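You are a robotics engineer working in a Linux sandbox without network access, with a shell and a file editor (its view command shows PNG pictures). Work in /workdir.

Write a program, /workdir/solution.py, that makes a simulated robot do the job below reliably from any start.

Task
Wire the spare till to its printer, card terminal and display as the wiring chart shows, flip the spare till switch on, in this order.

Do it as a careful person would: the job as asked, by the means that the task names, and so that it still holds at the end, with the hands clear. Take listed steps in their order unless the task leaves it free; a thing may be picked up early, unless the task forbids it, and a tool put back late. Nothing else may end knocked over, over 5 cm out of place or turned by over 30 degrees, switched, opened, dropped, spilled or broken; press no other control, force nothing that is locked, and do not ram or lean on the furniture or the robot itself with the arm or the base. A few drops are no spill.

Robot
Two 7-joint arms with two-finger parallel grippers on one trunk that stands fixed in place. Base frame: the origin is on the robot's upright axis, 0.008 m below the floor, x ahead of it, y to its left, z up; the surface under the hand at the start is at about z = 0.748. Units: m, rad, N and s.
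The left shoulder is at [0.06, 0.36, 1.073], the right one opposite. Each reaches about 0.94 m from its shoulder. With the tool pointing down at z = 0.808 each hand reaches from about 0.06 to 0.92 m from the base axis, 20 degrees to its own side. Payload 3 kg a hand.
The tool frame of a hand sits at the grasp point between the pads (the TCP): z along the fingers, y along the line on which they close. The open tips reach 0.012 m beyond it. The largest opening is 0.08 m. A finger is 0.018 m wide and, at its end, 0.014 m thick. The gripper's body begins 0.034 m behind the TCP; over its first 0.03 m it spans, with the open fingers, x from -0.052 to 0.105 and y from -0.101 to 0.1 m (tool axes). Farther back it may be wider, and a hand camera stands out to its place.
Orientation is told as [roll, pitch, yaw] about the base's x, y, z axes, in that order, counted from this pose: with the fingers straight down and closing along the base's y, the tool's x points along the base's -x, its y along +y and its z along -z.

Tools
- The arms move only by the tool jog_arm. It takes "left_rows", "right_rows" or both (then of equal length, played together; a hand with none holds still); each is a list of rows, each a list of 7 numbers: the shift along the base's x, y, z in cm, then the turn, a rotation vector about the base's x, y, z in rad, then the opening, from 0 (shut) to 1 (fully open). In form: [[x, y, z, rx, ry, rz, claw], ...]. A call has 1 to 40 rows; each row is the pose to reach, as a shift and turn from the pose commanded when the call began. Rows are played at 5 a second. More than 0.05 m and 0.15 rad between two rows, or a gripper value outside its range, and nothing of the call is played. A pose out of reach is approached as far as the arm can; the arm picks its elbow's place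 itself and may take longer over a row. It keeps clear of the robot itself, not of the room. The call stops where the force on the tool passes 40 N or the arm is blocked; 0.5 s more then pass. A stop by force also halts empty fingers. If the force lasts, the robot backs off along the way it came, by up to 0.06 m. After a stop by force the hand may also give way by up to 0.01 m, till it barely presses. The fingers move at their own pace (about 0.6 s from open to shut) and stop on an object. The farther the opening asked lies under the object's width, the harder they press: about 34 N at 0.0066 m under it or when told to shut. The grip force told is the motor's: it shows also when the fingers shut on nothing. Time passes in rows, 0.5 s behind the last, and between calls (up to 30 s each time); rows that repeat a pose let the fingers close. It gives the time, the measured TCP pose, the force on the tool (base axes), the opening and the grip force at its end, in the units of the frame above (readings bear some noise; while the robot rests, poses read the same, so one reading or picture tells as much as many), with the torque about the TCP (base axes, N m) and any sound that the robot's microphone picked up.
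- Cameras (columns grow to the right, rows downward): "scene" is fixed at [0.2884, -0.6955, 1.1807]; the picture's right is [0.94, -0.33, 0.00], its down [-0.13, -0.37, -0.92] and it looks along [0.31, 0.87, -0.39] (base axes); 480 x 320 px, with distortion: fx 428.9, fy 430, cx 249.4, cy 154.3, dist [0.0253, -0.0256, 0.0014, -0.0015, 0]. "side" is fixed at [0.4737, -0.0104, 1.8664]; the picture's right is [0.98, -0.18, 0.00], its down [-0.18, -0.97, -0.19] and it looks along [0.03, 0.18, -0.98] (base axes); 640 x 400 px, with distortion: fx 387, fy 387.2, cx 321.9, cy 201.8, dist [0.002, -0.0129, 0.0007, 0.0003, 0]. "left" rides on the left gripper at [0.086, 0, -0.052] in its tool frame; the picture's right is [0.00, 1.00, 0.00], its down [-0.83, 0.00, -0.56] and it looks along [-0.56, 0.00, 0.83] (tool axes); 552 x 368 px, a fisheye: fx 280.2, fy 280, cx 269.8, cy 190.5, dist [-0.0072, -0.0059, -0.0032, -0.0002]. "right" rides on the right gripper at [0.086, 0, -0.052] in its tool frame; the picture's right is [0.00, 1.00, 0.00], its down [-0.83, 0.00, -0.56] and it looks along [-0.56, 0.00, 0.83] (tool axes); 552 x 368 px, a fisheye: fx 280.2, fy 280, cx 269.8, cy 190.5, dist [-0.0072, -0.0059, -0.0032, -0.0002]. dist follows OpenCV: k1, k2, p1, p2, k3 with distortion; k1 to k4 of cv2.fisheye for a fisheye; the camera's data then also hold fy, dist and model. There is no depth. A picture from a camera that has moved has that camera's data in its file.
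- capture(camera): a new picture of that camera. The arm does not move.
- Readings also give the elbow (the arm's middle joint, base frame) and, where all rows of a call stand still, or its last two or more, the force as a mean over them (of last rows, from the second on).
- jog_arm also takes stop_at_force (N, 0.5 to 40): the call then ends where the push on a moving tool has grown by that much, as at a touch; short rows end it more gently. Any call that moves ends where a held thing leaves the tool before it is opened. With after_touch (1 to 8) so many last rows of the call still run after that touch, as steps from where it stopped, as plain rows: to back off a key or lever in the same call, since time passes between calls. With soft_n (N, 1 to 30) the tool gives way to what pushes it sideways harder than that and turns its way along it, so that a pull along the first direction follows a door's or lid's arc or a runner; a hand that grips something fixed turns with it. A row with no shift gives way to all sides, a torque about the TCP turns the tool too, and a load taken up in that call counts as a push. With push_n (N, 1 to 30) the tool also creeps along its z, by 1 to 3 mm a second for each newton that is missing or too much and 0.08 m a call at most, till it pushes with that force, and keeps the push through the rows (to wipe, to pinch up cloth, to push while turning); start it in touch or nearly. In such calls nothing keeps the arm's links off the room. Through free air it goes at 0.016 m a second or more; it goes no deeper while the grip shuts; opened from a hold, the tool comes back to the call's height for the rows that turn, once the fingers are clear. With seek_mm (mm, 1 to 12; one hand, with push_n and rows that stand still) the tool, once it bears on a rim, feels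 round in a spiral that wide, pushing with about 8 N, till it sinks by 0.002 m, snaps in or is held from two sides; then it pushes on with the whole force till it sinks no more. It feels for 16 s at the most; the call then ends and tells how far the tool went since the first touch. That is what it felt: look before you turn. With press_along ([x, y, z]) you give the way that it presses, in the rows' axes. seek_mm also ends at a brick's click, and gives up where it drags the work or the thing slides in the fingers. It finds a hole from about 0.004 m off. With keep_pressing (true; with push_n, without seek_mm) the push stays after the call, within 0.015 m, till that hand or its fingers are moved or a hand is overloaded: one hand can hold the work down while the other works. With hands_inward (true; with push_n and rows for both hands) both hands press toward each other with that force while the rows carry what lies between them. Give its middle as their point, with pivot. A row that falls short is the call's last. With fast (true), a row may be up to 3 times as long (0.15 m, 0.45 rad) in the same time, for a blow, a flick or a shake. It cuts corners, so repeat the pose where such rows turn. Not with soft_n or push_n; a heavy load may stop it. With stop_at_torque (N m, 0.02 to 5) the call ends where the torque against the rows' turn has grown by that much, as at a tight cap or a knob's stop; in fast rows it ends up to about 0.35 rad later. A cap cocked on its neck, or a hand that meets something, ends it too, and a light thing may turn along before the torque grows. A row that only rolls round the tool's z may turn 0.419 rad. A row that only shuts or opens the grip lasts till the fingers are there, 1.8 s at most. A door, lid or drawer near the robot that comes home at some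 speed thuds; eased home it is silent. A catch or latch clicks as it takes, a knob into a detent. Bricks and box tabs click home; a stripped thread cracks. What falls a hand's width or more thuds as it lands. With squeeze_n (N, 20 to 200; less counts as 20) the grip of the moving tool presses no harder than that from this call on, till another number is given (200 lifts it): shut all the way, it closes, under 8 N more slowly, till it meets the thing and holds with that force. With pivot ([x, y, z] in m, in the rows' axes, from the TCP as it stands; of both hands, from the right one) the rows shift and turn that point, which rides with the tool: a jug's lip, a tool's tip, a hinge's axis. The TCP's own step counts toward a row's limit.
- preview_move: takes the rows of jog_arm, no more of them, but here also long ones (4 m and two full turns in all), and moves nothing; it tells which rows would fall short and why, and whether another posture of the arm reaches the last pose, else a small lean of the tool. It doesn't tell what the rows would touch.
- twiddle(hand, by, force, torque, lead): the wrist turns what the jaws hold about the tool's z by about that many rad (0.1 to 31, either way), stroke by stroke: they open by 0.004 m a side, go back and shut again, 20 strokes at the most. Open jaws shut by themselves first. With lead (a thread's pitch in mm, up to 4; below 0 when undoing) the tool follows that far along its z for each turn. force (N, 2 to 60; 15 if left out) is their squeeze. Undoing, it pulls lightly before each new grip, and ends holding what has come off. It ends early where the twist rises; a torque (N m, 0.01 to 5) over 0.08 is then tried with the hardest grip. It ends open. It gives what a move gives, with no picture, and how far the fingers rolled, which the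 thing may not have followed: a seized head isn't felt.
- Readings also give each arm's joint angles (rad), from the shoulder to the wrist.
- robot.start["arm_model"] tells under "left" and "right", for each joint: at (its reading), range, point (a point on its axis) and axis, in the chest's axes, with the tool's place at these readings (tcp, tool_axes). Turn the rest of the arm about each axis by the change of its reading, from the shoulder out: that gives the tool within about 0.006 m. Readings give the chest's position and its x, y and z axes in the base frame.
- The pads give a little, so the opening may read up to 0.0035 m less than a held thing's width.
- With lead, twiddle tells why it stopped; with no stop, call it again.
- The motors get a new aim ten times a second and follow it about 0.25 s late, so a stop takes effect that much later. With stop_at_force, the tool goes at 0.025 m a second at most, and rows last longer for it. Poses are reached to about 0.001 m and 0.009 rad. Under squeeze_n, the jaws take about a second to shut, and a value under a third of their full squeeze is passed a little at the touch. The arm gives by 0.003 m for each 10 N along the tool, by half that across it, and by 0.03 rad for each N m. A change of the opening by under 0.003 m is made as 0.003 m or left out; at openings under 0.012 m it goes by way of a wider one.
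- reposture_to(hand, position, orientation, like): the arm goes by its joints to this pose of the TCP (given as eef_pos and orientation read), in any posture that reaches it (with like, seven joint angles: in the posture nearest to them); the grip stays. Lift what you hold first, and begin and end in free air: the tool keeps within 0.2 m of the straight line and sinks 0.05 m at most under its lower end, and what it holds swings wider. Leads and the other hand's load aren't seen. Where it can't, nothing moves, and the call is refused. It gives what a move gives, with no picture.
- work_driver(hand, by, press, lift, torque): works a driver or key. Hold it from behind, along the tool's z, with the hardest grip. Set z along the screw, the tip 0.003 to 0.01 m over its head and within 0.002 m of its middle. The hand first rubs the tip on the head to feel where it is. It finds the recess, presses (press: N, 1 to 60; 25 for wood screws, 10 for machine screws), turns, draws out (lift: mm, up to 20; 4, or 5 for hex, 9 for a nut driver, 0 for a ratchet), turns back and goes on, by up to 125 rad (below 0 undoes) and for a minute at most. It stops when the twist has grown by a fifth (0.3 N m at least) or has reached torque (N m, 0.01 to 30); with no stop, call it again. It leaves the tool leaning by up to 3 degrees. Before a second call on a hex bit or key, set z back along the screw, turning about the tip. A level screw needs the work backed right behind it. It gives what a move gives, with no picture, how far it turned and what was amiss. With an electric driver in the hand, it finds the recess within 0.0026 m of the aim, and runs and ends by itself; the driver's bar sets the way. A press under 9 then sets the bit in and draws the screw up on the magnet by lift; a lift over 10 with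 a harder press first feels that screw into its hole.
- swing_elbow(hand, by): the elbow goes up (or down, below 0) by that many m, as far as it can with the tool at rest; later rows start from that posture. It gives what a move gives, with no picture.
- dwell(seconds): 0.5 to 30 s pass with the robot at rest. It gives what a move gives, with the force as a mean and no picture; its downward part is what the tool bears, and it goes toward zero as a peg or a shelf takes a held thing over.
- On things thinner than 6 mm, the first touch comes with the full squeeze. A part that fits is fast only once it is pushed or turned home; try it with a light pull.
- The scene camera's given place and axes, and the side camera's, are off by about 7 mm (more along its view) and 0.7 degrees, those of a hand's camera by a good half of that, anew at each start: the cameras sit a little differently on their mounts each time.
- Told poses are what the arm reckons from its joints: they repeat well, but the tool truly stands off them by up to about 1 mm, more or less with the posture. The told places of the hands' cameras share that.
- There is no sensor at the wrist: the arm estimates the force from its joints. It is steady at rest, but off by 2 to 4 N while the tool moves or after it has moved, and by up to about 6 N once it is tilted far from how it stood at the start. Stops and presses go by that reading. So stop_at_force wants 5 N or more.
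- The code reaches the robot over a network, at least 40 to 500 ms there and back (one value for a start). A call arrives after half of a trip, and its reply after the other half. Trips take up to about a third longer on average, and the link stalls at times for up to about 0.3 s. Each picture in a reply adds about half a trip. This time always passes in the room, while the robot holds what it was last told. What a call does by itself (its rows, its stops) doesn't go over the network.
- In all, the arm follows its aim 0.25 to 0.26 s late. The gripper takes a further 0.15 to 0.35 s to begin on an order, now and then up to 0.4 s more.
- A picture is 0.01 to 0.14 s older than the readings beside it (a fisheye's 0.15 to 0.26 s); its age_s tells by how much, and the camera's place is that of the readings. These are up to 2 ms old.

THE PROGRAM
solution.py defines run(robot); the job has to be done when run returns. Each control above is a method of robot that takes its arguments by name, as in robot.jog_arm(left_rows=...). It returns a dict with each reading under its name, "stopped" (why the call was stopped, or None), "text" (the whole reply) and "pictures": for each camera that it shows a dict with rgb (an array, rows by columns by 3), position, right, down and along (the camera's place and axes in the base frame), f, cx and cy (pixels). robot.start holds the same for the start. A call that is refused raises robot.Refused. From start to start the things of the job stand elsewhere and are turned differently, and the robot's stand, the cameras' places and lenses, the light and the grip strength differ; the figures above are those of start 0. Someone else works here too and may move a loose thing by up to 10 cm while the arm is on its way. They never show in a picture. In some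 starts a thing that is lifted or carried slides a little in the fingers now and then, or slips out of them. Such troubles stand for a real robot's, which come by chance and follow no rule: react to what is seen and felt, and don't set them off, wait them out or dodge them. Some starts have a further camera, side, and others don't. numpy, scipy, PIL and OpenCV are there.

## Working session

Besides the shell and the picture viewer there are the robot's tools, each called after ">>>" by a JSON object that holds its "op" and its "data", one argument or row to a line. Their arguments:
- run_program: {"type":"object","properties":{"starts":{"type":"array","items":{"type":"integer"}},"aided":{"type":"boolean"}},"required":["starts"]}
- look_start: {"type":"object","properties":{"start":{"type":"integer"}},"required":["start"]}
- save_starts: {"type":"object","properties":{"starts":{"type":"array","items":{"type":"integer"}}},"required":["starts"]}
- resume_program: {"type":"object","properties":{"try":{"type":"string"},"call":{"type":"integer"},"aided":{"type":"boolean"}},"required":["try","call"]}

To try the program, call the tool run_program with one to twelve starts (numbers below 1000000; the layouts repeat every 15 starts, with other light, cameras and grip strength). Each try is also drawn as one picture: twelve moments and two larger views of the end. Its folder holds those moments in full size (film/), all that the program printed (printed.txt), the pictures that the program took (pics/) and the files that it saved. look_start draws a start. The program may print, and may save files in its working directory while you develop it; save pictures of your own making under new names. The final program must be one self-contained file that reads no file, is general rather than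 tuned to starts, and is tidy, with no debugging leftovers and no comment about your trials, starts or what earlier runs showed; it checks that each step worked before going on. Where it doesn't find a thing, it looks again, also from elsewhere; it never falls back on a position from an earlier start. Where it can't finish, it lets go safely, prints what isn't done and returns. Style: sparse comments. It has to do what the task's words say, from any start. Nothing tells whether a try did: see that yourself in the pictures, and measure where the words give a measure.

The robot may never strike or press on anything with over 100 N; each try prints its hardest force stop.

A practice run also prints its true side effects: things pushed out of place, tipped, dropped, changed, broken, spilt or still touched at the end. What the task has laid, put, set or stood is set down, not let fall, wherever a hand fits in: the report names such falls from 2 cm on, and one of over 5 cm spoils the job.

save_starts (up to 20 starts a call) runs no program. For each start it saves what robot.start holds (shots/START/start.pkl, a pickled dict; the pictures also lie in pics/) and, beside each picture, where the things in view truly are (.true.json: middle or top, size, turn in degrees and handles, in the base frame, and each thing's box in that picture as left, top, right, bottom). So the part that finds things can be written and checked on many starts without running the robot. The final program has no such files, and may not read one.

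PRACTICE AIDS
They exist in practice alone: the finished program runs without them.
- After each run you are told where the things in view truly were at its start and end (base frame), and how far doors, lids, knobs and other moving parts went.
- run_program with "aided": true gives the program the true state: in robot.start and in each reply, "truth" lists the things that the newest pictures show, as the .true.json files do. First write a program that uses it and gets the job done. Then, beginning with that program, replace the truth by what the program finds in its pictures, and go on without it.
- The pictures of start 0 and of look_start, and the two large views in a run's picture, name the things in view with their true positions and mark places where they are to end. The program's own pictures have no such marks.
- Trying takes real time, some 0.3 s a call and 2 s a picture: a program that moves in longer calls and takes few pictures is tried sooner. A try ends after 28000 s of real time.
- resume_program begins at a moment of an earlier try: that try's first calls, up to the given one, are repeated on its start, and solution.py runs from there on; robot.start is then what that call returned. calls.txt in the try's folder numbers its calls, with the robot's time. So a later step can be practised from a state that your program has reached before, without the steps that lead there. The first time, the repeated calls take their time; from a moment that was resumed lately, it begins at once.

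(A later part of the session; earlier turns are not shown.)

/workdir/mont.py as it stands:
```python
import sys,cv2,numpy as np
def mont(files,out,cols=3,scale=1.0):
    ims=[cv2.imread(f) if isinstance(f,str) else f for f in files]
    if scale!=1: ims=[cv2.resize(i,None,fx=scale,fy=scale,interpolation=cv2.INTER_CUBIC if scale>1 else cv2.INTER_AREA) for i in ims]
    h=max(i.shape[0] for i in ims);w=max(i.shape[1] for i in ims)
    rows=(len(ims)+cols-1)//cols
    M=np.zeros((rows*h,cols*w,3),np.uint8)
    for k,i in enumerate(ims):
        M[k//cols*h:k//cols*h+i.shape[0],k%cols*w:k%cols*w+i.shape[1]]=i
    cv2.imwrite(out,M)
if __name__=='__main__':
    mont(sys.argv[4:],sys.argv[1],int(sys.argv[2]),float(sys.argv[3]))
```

>>> {"op": "run_program", "data": {
  "starts": [12,7,1,3],
  "aided": true
}}

```text
start 12: the program ran to its end; ended at 466 s after 265 calls; force stops 0; side effects: none; picture: runs/009_start12/film.png
truly, at the start (base frame, m): blue lead middle [0.433, 0.223, 0.742]; blue plug middle [0.557, 0.332, 0.751], turned -92.0 degrees; blue plug middle [0.55, 0.103, 0.752], turned -95.0 degrees; yellow lead middle [0.538, 0.125, 0.748]; yellow plug middle [0.691, 0.194, 0.752], turned -109.0 degrees; yellow plug middle [0.616, -0.023, 0.752], turned -109.0 degrees; red lead middle [0.503, -0.138, 0.748]; red plug middle [0.658, -0.076, 0.752], turned -112.0 degrees; red plug middle [0.572, -0.29, 0.752], turned -112.0 degrees; spare till switch middle [0.804, -0.065, 0.808], turned to -12.0 degrees (shut -12.0, open 12.0)
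truly, at the end (base frame, m): blue lead middle [0.624, 0.201, 0.76]; blue plug middle [0.748, 0.308, 0.781], turned -93.0 degrees; blue plug middle [0.739, 0.088, 0.781], turned -93.0 degrees; yellow lead middle [0.608, -0.097, 0.76]; yellow plug middle [0.736, -0.011, 0.781], turned -93.0 degrees; yellow plug middle [0.728, -0.191, 0.781], turned -92.0 degrees; red lead middle [0.613, -0.192, 0.76]; red plug middle [0.732, -0.061, 0.781], turned -93.0 degrees; red plug middle [0.72, -0.331, 0.781], turned -93.0 degrees; spare till switch middle [0.805, -0.065, 0.808], turned to 12.0 degrees (shut -12.0, open 12.0)
truly, parts that move: spare till switch turns from -12 (shut) to 12 (open) degrees: -12 at the start, -12 to 12 on the way, 12 at the end
The till is wired and switched on. [call 265 pic 78]
s:B1>413 s:B2>233 s:Y2>-217 s:Y1>-50 c:B2 c:B1 c:Y2 c:Y1 c:R2 c:R1 calls 265 pics 78 real 743

start 7: the program ran to its end; ended at 429 s after 247 calls; force stops 0; side effects: none; picture: runs/009_start7/film.png
truly, at the start (base frame, m): blue lead middle [0.458, 0.431, 0.737]; blue plug middle [0.615, 0.485, 0.74], turned -115.0 degrees; blue plug middle [0.519, 0.276, 0.74], turned -115.0 degrees; yellow lead middle [0.601, 0.21, 0.737]; yellow plug middle [0.734, 0.313, 0.741], turned -95.0 degrees; yellow plug middle [0.712, 0.084, 0.741], turned -95.0 degrees; red lead middle [0.586, -0.155, 0.737]; red plug middle [0.718, -0.054, 0.74], turned -97.0 degrees; red plug middle [0.692, -0.283, 0.74], turned -97.0 degrees; spare till switch middle [0.827, 0.02, 0.797], turned to -12.0 degrees (shut -12.0, open 12.0)
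truly, at the end (base frame, m): blue lead middle [0.612, 0.259, 0.749]; blue plug middle [0.721, 0.381, 0.77], turned -85.0 degrees; blue plug middle [0.741, 0.162, 0.77], turned -85.0 degrees; yellow lead middle [0.637, -0.037, 0.749]; yellow plug middle [0.753, 0.063, 0.77], turned -85.0 degrees; yellow plug middle [0.769, -0.116, 0.77], turned -84.0 degrees; red lead middle [0.655, -0.133, 0.749]; red plug middle [0.755, 0.013, 0.77], turned -85.0 degrees; red plug middle [0.78, -0.256, 0.77], turned -85.0 degrees; spare till switch middle [0.828, 0.02, 0.797], turned to 12.0 degrees (shut -12.0, open 12.0)
truly, parts that move: spare till switch turns from -12 (shut) to 12 (open) degrees: -12 at the start, -12 to 12 on the way, 12 at the end
Attempt 1: the red plug sits badly in the fingers [call 200 pic 60]
The till is wired and switched on. [call 247 pic 74]
s:Y2>-167 s:Y1>-50 c:B2 c:B1 c:Y2 c:Y1 c:R2 c:R1 c:R1 calls 247 pics 74 real 686

start 1: the program ran to its end; ended at 466 s after 275 calls; force stops 0; side effects: none; picture: runs/009_start1/film.png
truly, at the start (base frame, m): blue lead middle [0.52, 0.316, 0.743]; blue plug middle [0.618, 0.449, 0.747], turned -81.0 degrees; blue plug middle [0.66, 0.223, 0.747], turned -83.0 degrees; yellow lead middle [0.562, 0.251, 0.744]; yellow plug middle [0.679, 0.366, 0.748], turned -87.0 degrees; yellow plug middle [0.691, 0.137, 0.748], turned -92.0 degrees; red lead middle [0.595, -0.22, 0.743]; red plug middle [0.7, -0.091, 0.747], turned -83.0 degrees; red plug middle [0.729, -0.319, 0.747], turned -83.0 degrees; spare till switch middle [0.808, 0.056, 0.804], turned to -12.0 degrees (shut -12.0, open 12.0)
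truly, at the end (base frame, m): blue lead middle [0.599, 0.3, 0.756]; blue plug middle [0.711, 0.42, 0.777], turned -86.0 degrees; blue plug middle [0.726, 0.2, 0.777], turned -86.0 degrees; yellow lead middle [0.616, 0.009, 0.755]; yellow plug middle [0.735, 0.101, 0.777], turned -86.0 degrees; yellow plug middle [0.747, -0.079, 0.777], turned -86.0 degrees; red lead middle [0.631, -0.092, 0.757]; red plug middle [0.736, 0.051, 0.777], turned -86.0 degrees; red plug middle [0.754, -0.218, 0.777], turned -86.0 degrees; spare till switch middle [0.809, 0.056, 0.804], turned to 12.0 degrees (shut -12.0, open 12.0)
truly, parts that move: spare till switch turns from -12 (shut) to 12 (open) degrees: -12 at the start, -12 to 12 on the way, 12 at the end
Attempt 1: the fingers don't hold the yellow plug by its sides [call 147 pic 45]
The till is wired and switched on. [call 275 pic 81]
s:Y2>-150 s:Y1>-41 c:B2 c:B1 s:R1>-100 c:Y2 c:Y2 c:Y1 c:R2 c:R1 calls 275 pics 81 real 711

start 3: the program ran to its end; ended at 300 s after 164 calls; force stops 0; side effects: none; picture: runs/009_start3/film.png
truly, at the start (base frame, m): blue lead middle [0.62, 0.372, 0.741]; blue plug middle [0.766, 0.451, 0.744], turned -105.0 degrees; blue plug middle [0.705, 0.229, 0.744], turned -105.0 degrees; yellow lead middle [0.566, 0.027, 0.741]; yellow plug middle [0.68, 0.15, 0.745], turned -86.0 degrees; yellow plug middle [0.695, -0.079, 0.745], turned -86.0 degrees; red lead middle [0.437, -0.165, 0.737]; red plug middle [0.592, -0.106, 0.745], turned -113.0 degrees; red plug middle [0.502, -0.318, 0.745], turned -113.0 degrees; spare till switch middle [0.817, -0.126, 0.801], turned to -12.0 degrees (shut -12.0, open 12.0)
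truly, at the end (base frame, m): blue lead middle [0.598, 0.123, 0.747]; blue plug middle [0.692, 0.25, 0.744], turned -82.0 degrees; blue plug middle [0.743, 0.023, 0.775], turned -89.0 degrees; yellow lead middle [0.57, -0.136, 0.742]; yellow plug middle [0.693, -0.078, 0.745], turned -110.0 degrees; yellow plug middle [0.697, -0.222, 0.745], turned -89.0 degrees; red lead middle [0.437, -0.165, 0.736]; red plug middle [0.592, -0.107, 0.745], turned -113.0 degrees; red plug middle [0.502, -0.318, 0.745], turned -113.0 degrees; spare till switch middle [0.817, -0.126, 0.801], turned to -12.0 degrees (shut -12.0, open 12.0)
truly, parts that move: spare till switch turns from -12 (shut) to 12 (open) degrees: -12 at the start, -12 to -12 on the way, -12 at the end
Attempt 1: the plug lies where the hand can't grip it [call 105 pic 35]
Attempt 2: the plug lies where the hand can't grip it [call 110 pic 37]
Attempt 3: the plug lies where the hand can't grip it [call 115 pic 39]
Attempt 4: the plug lies where the hand can't grip it [call 120 pic 41]
Attempt 5: the plug lies where the hand can't grip it [call 125 pic 43]
Attempt 6: the plug lies where the hand can't grip it [call 130 pic 45]
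Attempt 7: the plug lies where the hand can't grip it [call 137 pic 47]
Attempt 8: the plug lies where the hand can't grip it [call 142 pic 49]
Attempt 9: the fingers don't hold the blue plug by its sides [call 163 pic 54]
Stopped: a step failed again and again [call 163 pic 54]
Not done: the printer is not wired; the card terminal is not wired; the display is not wired; the till is not switched on [call 164 pic 54]
s:Y2>-193 s:Y1>-50 c:B2 c:B1 c:B1 c:B1 c:B1 c:B1 c:B1 c:B1 c:B1 c:B1 calls 164 pics 54 real 436
```

```bash
cd /workdir && grep -n -A12 "===== c:B1" runs/009_start3/trace.txt | head -50 | cut -c1-200; tail -42 runs/009_start3/trace.txt | cut -c1-200; echo; grep -B45 '!!! Att' runs/009_start7/trace.txt | grep -E "fit_plug|plan_grip|=====|pick_up" | cut -c1-200; echo; grep -B45 '!!! Att' runs/009_start1/trace.txt | grep -E "fit_plug|plan_grip|=====|pick_up|match" | cut -c1-200
cat > sh.py <<'E'
import sys,pickle,glob,cv2,numpy as np
from mont import mont
ims=[]
for d,sel in zip(sys.argv[1::2],sys.argv[2::2]):
    L=pickle.load(open(glob.glob(f'runs/{d}/log.pkl')[0],'rb')); idx=[]
    for a in sel.split(','):
        if '-' in a: x,y=a.split('-'); idx+=range(int(x),min(int(y)+1,len(L)))
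        elif a.isdigit(): idx.append(int(a))
        else: idx+=[i for i,q in enumerate(L) if a in q['who']]
    for i in idx:
        im=L[i]['pic']['rgb'][::-1,::-1,::-1].copy(); cv2.putText(im,f"s{d.split('start')[1]} #{i} {L[i]['side'][0]} {L[i]['who'][:18]}",(60,360),0,0.7,(0,255,0),2); ims.append(im)
n=len(ims); cols=3 if n<=9 else 4 if n<=16 else 5
mont(ims,'v/a.png',cols,min(1,(2.4 if n<=9 else 2.9)/cols))
E
python3 sh.py 009_start3 33,34,53 009_start7 55,57,59 009_start1 40,43,44
```

```text
159:===== c:B1 {'yellow': ['[-70.5 -50.    6.5] [  0.   0. -20.]', '[ -66.6 -195.6    6.5] [ 0.  0. -4.]'], 'blue': ['[ -6.5 432.3   5.5] [ 0.  0. 52.]']}
160- 104 t179 l travel<look<pick_up [-82.4 424.6  84.5] [  0.2 -14.5  52.4] e 0.5 w 79.8 f [-0.2  0.4  0.5] 
161- 105 PIC 34 look<pick_up<connect
162-    match_plug blue 0.83 [ -8.3 429.3   5.5] [ 0.  0. 48.] ERR [ 0.7 -0.5  1. ] -0 tilt 90
163-!!! Attempt 1: the plug lies where the hand can't grip it
164- 106 t180 l let_go<persist<do [-82.5 424.7 104.8] [  0.2 -14.5  52.4] e 0.2 w 79.8 f [ 0.6 -1.6  0.5] 
165- 107 t184 l travel<look<locate [-240.2  -70.8  249.8] [-0.1 -0.1  0.3] e 0.9 w 79.8 f [ 1.2 -0.1  0.3] 
166- 108 PIC 35 look<locate<in_the_way
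167-    match_plug yellow 0.78 [ -66.4 -193.9    6.5] [0. 0. 0.] ERR [ 1.4 -0.4  1. ] -0 tilt 90
168-    match_plug yellow 0.77 [-70.  -49.9   6.5] [  0.   0. -20.] ERR [ 0.1 -1.   1. ] 1 tilt 90
169-    match_plug yellow 0.10 [-249.   -56.5    6.5] [   0.    0. -124.] ERR [-165.   -70.8    1. ] -103 tilt 90
170-    match_plug blue 0.58 [ -6.4 433.9   5.5] [ 0.  0. 52.] ERR [5.4 1.1 1. ] 4 tilt 90
171-    match_plug blue 0.58 [ -6.5 433.7   5.5] [ 0.  0. 52.] ERR [5.2 1.1 1. ] 4 tilt 90
172:===== c:B1 {'yellow': ['[-70.  -49.9   6.5] [  0.   0. -20.]', '[ -66.4 -193.9    6.5] [0. 0. 0.]'], 'blue': ['[ -6.4 433.9   5.5] [ 0.  0. 52.]']}
173- 109 t189 l travel<look<pick_up [-82.7 426.1  84.7] [ -0.3 -14.3  52. ] e 0.3 w 79.8 f [ 1.  -0.7 -0.6] 
174- 110 PIC 36 look<pick_up<connect
175-    match_plug blue 0.84 [ -8.  429.1   5.5] [ 0.  0. 48.] ERR [ 0.8 -0.9  1. ] -0 tilt 90
176-!!! Attempt 2: the plug lies where the hand can't grip it
177- 111 t191 l let_go<persist<do [-82.8 426.2 105. ] [ -0.3 -14.4  52.1] e 0.1 w 79.8 f [-2.3  0.   1.3] 
178- 112 t194 l travel<look<locate [-239.8  -69.9  250.4] [ 0.  0. -0.] e 0.5 w 79.8 f [ 0.7 -1.  -1. ] 
179- 113 PIC 37 look<locate<in_the_way
180-    match_plug yellow 0.79 [ -66.7 -193.9    6.5] [0. 0. 0.] ERR [ 1.1 -0.4  1. ] -0 tilt 90
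181-    match_plug yellow 0.77 [-69.8 -50.    6.5] [  0.   0. -20.] ERR [ 0.2 -1.   1. ] 1 tilt 90
182-    match_plug yellow 0.11 [-231.2  -36.6    6.5] [ 0.  0. 44.] ERR [-155.4  -45.9    1. ] 65 tilt 90
183-    match_plug blue 0.59 [ -6.9 434.    5.5] [ 0.  0. 52.] ERR [5.2 1.6 1. ] 4 tilt 90
184:===== c:B1 {'yellow': ['[-69.8 -50.    6.5] [  0.   0. -20.]', '[ -66.7 -193.9    6.5] [0. 0. 0.]'], 'blue': ['[ -6.9 434.    5.5] [ 0.  0. 52.]']}
185- 114 t199 l travel<look<pick_up [-82.7 426.1  85. ] [  0.  -14.5  52. ] e 0.4 w 79.8 f [ 0.1 -0.7  0.5] 
186- 115 PIC 38 look<pick_up<connect
187-    match_plug blue 0.83 [ -8.3 429.2   5.5] [ 0.  0. 48.] ERR [ 0.6 -0.6  1. ] -0 tilt 90
188-!!! Attempt 3: the plug lies where the hand can't grip it
189- 116 t201 l let_go<persist<do [-82.8 426.4 104.1] [  0.  -14.5  52. ] e 0.9 w 79.8 f [-0.6 -1.1  1.4] 
190- 117 t205 l travel<look<locate [-239.9  -70.1  249.7] [0.1 0.  0.2] e 0.3 w 79.8 f [-1.2 -0.7  1. ] 
191- 118 PIC 39 look<locate<in_the_way
192-    match_plug yellow 0.76 [ -65.5 -195.3    6.5] [ 0.  0. -4.] ERR [ 2.4 -1.8  1. ] -4 tilt 90
193-    match_plug yellow 0.75 [-69.3 -50.1   6.5] [  0.   0. -20.] ERR [ 0.8 -1.   1. ] 1 tilt 90
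194-    match_plug yellow 0.12 [-242.   -42.8    6.5] [   0.    0. -136.] ERR [-163.3  -55.5    1. ] -115 tilt 90
195-    match_plug blue 0.55 [ -7.2 433.8   5.5] [ 0.  0. 52.] ERR [4.7 1.7 1. ] 4 tilt 90
196-    match_plug blue 0.55 [ -7.  433.8   5.5] [ 0.  0. 52.] ERR [4.9 1.6 1. ] 4 tilt 90
197:===== c:B1 {'yellow': ['[-69.3 -50.1   6.5] [  0.   0. -20.]', '[ -65.5 -195.3    6.5] [ 0.  0. -4.]'], 'blue': ['[ -7.2 433.8   5.5] [ 0.  0. 52.]']}
198- 119 t210 l travel<look<pick_up [-83.  426.1  85.6] [ -0.2 -14.3  51.9] e 0.8 w 79.8 f [-0.2  0.9  0.6] 
199- 120 PIC 40 look<pick_up<connect
200-    match_plug blue 0.84 [ -8.7 428.6   5.5] [ 0.  0. 48.] ERR [-0.1 -0.7  1. ] -0 tilt 90
201-!!! Attempt 4: the plug lies where the hand can't grip it
202- 121 t211 l let_go<persist<do [-83.4 426.3 105.3] [ -0.2 -14.3  51.8] e 0.6 w 79.8 f [-0.9 -0.7  0.3] 
203- 122 t215 l travel<look<locate [-240.2  -70.7  250.4] [ 0.1  0.2 -0. ] e 0.9 w 79.8 f [-0.2 -0.5 -0.4] 
204- 123 PIC 41 look<locate<in_the_way
205-    match_plug yellow 0.79 [ -67.1 -194.1    6.5] [0. 0. 0.] ERR [ 0.7 -0.6  1. ] -0 tilt 90
206-    match_plug yellow 0.79 [-70.7 -49.5   6.5] [  0.   0. -20.] ERR [-0.7 -0.9  1. ] 1 tilt 90
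207-    match_plug yellow 0.12 [-248.8  -54.     6.5] [ 0.  0. 76.] ERR [-165.6  -68.4    1. ] 97 tilt 90
208-    match_plug blue 0.57 [ -6.5 433.4   5.5] [ 0.  0. 52.] ERR [4.9 0.9 1. ] 4 tilt 90
    match_plug blue 0.58 [ -7.3 431.6   5.5] [ 0.  0. 52.] ERR [3.1 0.3 1. ] 4 tilt 90
===== c:B1 {'yellow': ['[-70.  -50.9   6.5] [  0.   0. -20.]', '[ -67.7 -195.     6.5] [0. 0. 0.]'], 'blue': ['[ -7.3 431.6   5.5] [ 0.  0. 52.]']}
 141 t255 l travel<look<pick_up [-83.8 423.4  84.9] [ -0.2 -14.2  52. ] e 0.5 w 79.8 f [ 1.1 -0.2  0.1] 
 142 PIC 48 look<pick_up<connect
    match_plug blue 0.84 [ -8.5 429.3   5.5] [ 0.  0. 48.] ERR [ 0.5 -0.3  1. ] -0 tilt 90
!!! Attempt 8: the plug lies where the hand can't grip it
 143 t256 l let_go<persist<do [-83.9 422.7 105. ] [ -0.2 -14.2  52. ] e 0.7 w 79.8 f [ 1.7  0.7 -0.2] 
 144 t260 l travel<look<locate [-239.8  -70.2  249.9] [-0.1 -0.1  0.1] e 0.3 w 79.8 f [-0.2  0.2 -0.3] 
 145 PIC 49 look<locate<in_the_way
    match_plug yellow 0.77 [ -66.  -194.3    6.5] [0. 0. 0.] ERR [ 1.8 -0.8  1. ] -0 tilt 90
    match_plug yellow 0.79 [-70.2 -49.8   6.5] [  0.   0. -20.] ERR [-0.1 -1.   1. ] 1 tilt 90
    match_plug yellow 0.09 [-241.9  -43.3    6.5] [   0.    0. -136.] ERR [-162.9  -56.     1. ] -115 tilt 90
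    match_plug blue 0.55 [ -6.  433.6   5.5] [ 0.  0. 52.] ERR [5.4 0.7 1. ] 4 tilt 90
    match_plug blue 0.55 [-14.6 420.    5.5] [   0.    0. -124.] ERR [-10.4  -2.    1. ] -172 tilt 90
===== c:B1 {'yellow': ['[-70.2 -49.8   6.5] [  0.   0. -20.]', '[ -66.  -194.3    6.5] [0. 0. 0.]'], 'blue': ['[-14.6 420.    5.5] [   0.    0. -124.]']}
 146 t266 l travel<look<pick_up [-78.6 428.8  84.9] [   0.2  -14.3 -124. ] e 0.6 w 79.8 f [-2.2 -0.5 -0.9] 
 147 PIC 50 look<pick_up<connect
    match_plug blue 0.86 [-10.  429.5   5.5] [ 0.  0. 48.] ERR [-0.3  0.9  1. ] -0 tilt 90
    plan_grip cost 1.15 [-55.   -0.    9.5] [  0.  -14.3 -28.6] open 36.3 cables 0
 148 t273 l travel<look<pick_up [-63.4 374.2  84.8] [  0.  -14.5  48. ] e 0.7 w 79.8 f [ 0.4 -0.3  0.4] 
 149 PIC 51 look<pick_up<connect
 150 t274 l travel<look<pick_up [-40.5 470.4  85.5] [ -0.2 -14.2  48. ] e 0.5 w 79.8 f [-0.9  0.9  0.7] 
 151 PIC 52 look<pick_up<connect
    plan_grip cost 1.15 [-55.   -0.    9.5] [  0.  -14.3 -28.6] open 36.3 cables 0
 152 t277 l travel<pick_up<connect [-46.6 388.   84.9] [  0.2 -14.4  19.5] e 0.7 w 36.0 f [-0.5  0.4  2. ] 
 153 t278 l pick_up<connect<g [-46.6 388.4  57.4] [  0.2 -14.3  19.6] e 0.6 w 36.0 f [-1.  -1.1  1.4] 
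 154 PIC 53 pick_up<connect<g
    match_plug blue 0.78 [ -8.9 429.1   5.5] [ 0.  0. 48.] ERR [ 0.2 -0.1  1. ] -0 tilt 90
 155 t280 l feel<pick_up<connect [-46.7 388.6  14.6] [ -0.1 -14.1  19.4] e 0.4 w 36.0 f [-0.2  0.   0.8] 
 156 t282 l pick_up<connect<g [-46.8 388.7  14.7] [ -0.1 -14.1  19.4] e - w 2.7 f [-0.4  0.   1. ] 
 157 t283 l pick_up<connect<g [-47.2 388.8  26.9] [ -0.1 -14.1  19.4] e 0.5 w 2.7 f [0.  0.9 0.7] 
    free_spot [-70. 270.   0.] [0. 0. 0.]
 158 t284 l carry<lay_down<connect [-47.2 388.8  36.4] [ -0.1 -14.1  19.4] e 0.4 w 2.7 f [-1.   0.6  0.9] 
 159 t285 l carry<lay_down<connect [-55.3 389.1  35.9] [ -0.1 -14.1  19.4] e 0.5 w 2.7 f [-2.2  0.   0.7] 
 160 t292 l carry<lay_down<connect [-120.8  269.8   34.1] [  0.  -14.4  -0.1] e 0.3 w 2.7 f [-1.5 -0.8  0.4] 
 161 t293 l feel<let_go<lay_down [-120.6  270.5   15. ] [ -0.  -14.4  -0. ] e 0.7 w 2.7 f [-1.   0.  -0.4] 
 162 t294 l let_go<lay_down<connect [-120.6  270.5   15. ] [ -0.  -14.4  -0. ] e - w 16.5 f [-1.1  0.  -0.3] 
 163 t297 l let_go<lay_down<connect [-121.1  270.3  105.6] [  0.  -14.4  -0.1] e 0.8 w 16.5 f [-0.3  0.2  0.8] 
!!! Attempt 9: the fingers don't hold the blue plug by its sides
!!! Stopped: a step failed again and again
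 164 t300 l travel<park<<lambda> [-333.9  492.7  360.2] [ 0.  -0.2 -0.7] e 0.5 w 79.8 f [-0.1  0.  -0.4] 
!!! Not done: the printer is not wired; the card terminal is not wired; the display is not wired; the till is not switched on

 167 t293 r pick_up<connect<g [-110.5 -388.3   15.2] [ -0.1 -14.5 -12. ] e - w 20.2 f [0.5 0.  0.5] 
 168 t294 r pick_up<connect<g [-110.4 -388.1   27.4] [ -0.1 -14.5 -12. ] e 0.3 w 20.2 f [ 0.3 -0.9 -0.5] 
    fit_plug red 1.00 [-0.9 -0.1 -0. ] [ 0.3  0.7 -0.1] ERR [ 0.4  0.1 -0.1] 0 tilt 90
    fit_plug red 1.00 [-0.9 -0.1 -0. ] [ 0.4  0.7 -0.1] ERR [0.4 0.2 0.1] 0 tilt 90
    fit_plug red 1.00 [-1.2 -0.   0.1] [ 0.3  0.1 -0.1] ERR [-0.3  0.3  0.7] -0 tilt 91
===== c:R1 {'red': ['[ -59.  -164.1    6. ] [  0.   0. -12.]']}
 183 t320 r travel<look<pick_up [ -68.6 -161.9   84.8] [ -0.2 -14.5 -11.9] e 0.3 w 80.1 f [ 1.   0.8 -0.5] 
 184 PIC 56 look<pick_up<connect
    plan_grip cost 0.00 [-4.  0.  9.] [ -0.  -14.3   0. ] open 35.0 cables 13
 185 t322 r travel<pick_up<connect [ -63.5 -162.1   85. ] [ -0.1 -14.5 -11.9] e 0.3 w 35.0 f [-0.9  1.2 -0.7] 
 186 t323 r pick_up<connect<g [ -63.5 -162.5   58.3] [ -0.1 -14.5 -11.9] e 0.4 w 35.0 f [-0.8  0.1  0.3] 
 187 PIC 57 pick_up<connect<g
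 188 t326 r feel<pick_up<connect [ -63.4 -162.4   15.5] [ -0.1 -14.5 -11.9] e 0.6 w 35.0 f [ 0.7 -0.1  0.4] 
 189 t328 r pick_up<connect<g [ -63.3 -162.7   15.3] [  0.2 -14.1 -12. ] e - w 20.2 f [ 0.7  0.6 -0.3] 
 190 t330 r pick_up<connect<g [ -63.2 -162.7   27.3] [  0.1 -14.1 -12. ] e 0.1 w 20.2 f [-0.2  0.6  0.1] 
    fit_plug red 1.00 [-0.4 -0.1  0.1] [-0.1  0.1 -0.2] ERR [0.5 0.2 0.8] 0 tilt 90
    fit_plug red 1.00 [ 0.5 -0.  -4.2] [ -0.6 -12.2  -0.2] ERR [ 0.5  0.7 -0.1] 0 tilt 102

===== s:R1>-100 {'red': ['[ -60.5 -238.3    6. ] [0. 0. 4.]', '[ -47.5 -469.2    6. ] [0. 0. 0.]'], 'yellow': ['[-69.3 -39.7   6.5] [  0.   0. -20.]', '[ -66.5 -149.6    6.5] [0. 0. 8.]']}
 119 t200 l travel<look<pick_up [ -70.9 -239.3   85.2] [  0.1 -14.3   3.6] e 0.6 w 79.6 f [ 2.6  1.2 -2.3] 
 120 PIC 39 look<pick_up<shift
    match_plug red 0.90 [ -61.9 -238.5    6. ] [0. 0. 4.] ERR [ 0.9 -0.6  1.8] 1 tilt 90
    plan_grip cost 0.00 [-4.  0.  9.] [ -0.  -14.3   0. ] open 35.0 cables 0
 121 t203 l travel<pick_up<shift [ -65.8 -238.9   85.2] [  0.1 -14.3   3.8] e 0.3 w 35.2 f [ 1.9  0.8 -2.3] 
 122 t204 l pick_up<shift<g [ -66.  -239.3   57.6] [  0.1 -14.3   3.8] e 0.6 w 35.2 f [ 0.9 -0.8 -4.5] 
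 123 PIC 40 pick_up<shift<g
    match_plug red 0.90 [ -61.5 -238.1    6. ] [0. 0. 4.] ERR [ 1.3 -0.3  1.8] 1 tilt 90
 124 t207 l feel<pick_up<shift [ -65.4 -239.1   15.2] [  0.1 -14.3   4.2] e 0.6 w 35.2 f [ 1.8 -1.  -2.1] 
 125 t209 l pick_up<shift<g [ -65.5 -239.1   15.2] [  0.1 -14.3   4.2] e - w 20.0 f [ 1.8 -1.  -2.1] 
 126 t210 l pick_up<shift<g [ -65.6 -239.1   26.9] [  0.1 -14.3   4.2] e 0.3 w 20.0 f [ 1.8  1.9 -4.1] 
    match_plug red 0.74 [ -48.8 -465.9    6. ] [  0.   0. -36.] ERR [ 2.7 -2.1  1.8] -4 tilt 90
    match_plug red 0.72 [-65.2 -99.8   6. ] [ 0.  0. 20.] ERR [ 1.  -1.   1.8] 1 tilt 90
    match_plug yellow 0.71 [-67.6 -39.7   6.5] [  0.   0. -20.] ERR [ 2.  -0.4  1.3] 2 tilt 90
    match_plug yellow 0.70 [ -66.3 -149.6    6.5] [0. 0. 8.] ERR [ 1.3 -1.   1.3] -0 tilt 90
    match_plug yellow 0.03 [-189.6 -162.     6.5] [   0.    0. -128.] ERR [-122.5    4.2    1.3] -136 tilt 90
===== c:Y2 {'red': ['[-65.2 -99.8   6. ] [ 0.  0. 20.]', '[ -48.8 -465.9    6. ] [  0.   0. -36.]'], 'yellow': ['[-67.6 -39.7   6.5] [  0.   0. -20.]', '[ -66.3 -149.6    6.5] [0. 0. 8.]']}
 135 t235 r travel<look<pick_up [ -77.1 -150.3   85. ] [ -0.1 -14.4   8. ] e 1.1 w 80.1 f [ 0.5 -2.7 -1. ] 
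 136 PIC 42 look<pick_up<connect
    match_plug yellow 0.87 [ -68.  -149.8    6.5] [0. 0. 8.] ERR [-1.1 -0.  -0.2] -0 tilt 90
    plan_grip cost 0.00 [-4.   0.   8.5] [ -0.  -14.3   0. ] open 29.0 cables 3469
 137 t237 r travel<pick_up<connect [ -71.7 -150.6   84.8] [ -0.1 -14.4   8. ] e 0.4 w 29.5 f [ 1.3 -3.5 -0.6] 
 138 t238 r pick_up<connect<g [ -72.1 -150.4   58.1] [ -0.1 -14.4   8. ] e 0.2 w 29.5 f [ 2.1 -2.1  0.5] 
 139 PIC 43 pick_up<connect<g
    match_plug yellow 0.86 [ -67.  -149.4    6.5] [0. 0. 8.] ERR [-0.1  0.3 -0.2] -0 tilt 90
 140 t242 r feel<pick_up<connect [ -72.3 -150.    15.2] [ -0.1 -14.4   8. ] e 0.5 w 29.5 f [-0.1 -2.4 -0.3] 
 141 t243 r pick_up<connect<g [ -72.2 -150.2   15.3] [ -0.1 -14.4   8. ] e - w 14.1 f [ 0.1 -2.5 -0.5] 
 142 t245 r pick_up<connect<g [ -72.5 -150.3   27. ] [ -0.1 -14.4   8. ] e 0.4 w 14.1 f [-1.4 -2.1 -2.1] 
    fit_plug yellow 1.00 [ 1.3 -0.1  0.3] [ 0.2  0.5 -0.1] ERR [ 0.6 -0.3 -0.1] -0 tilt 90
```

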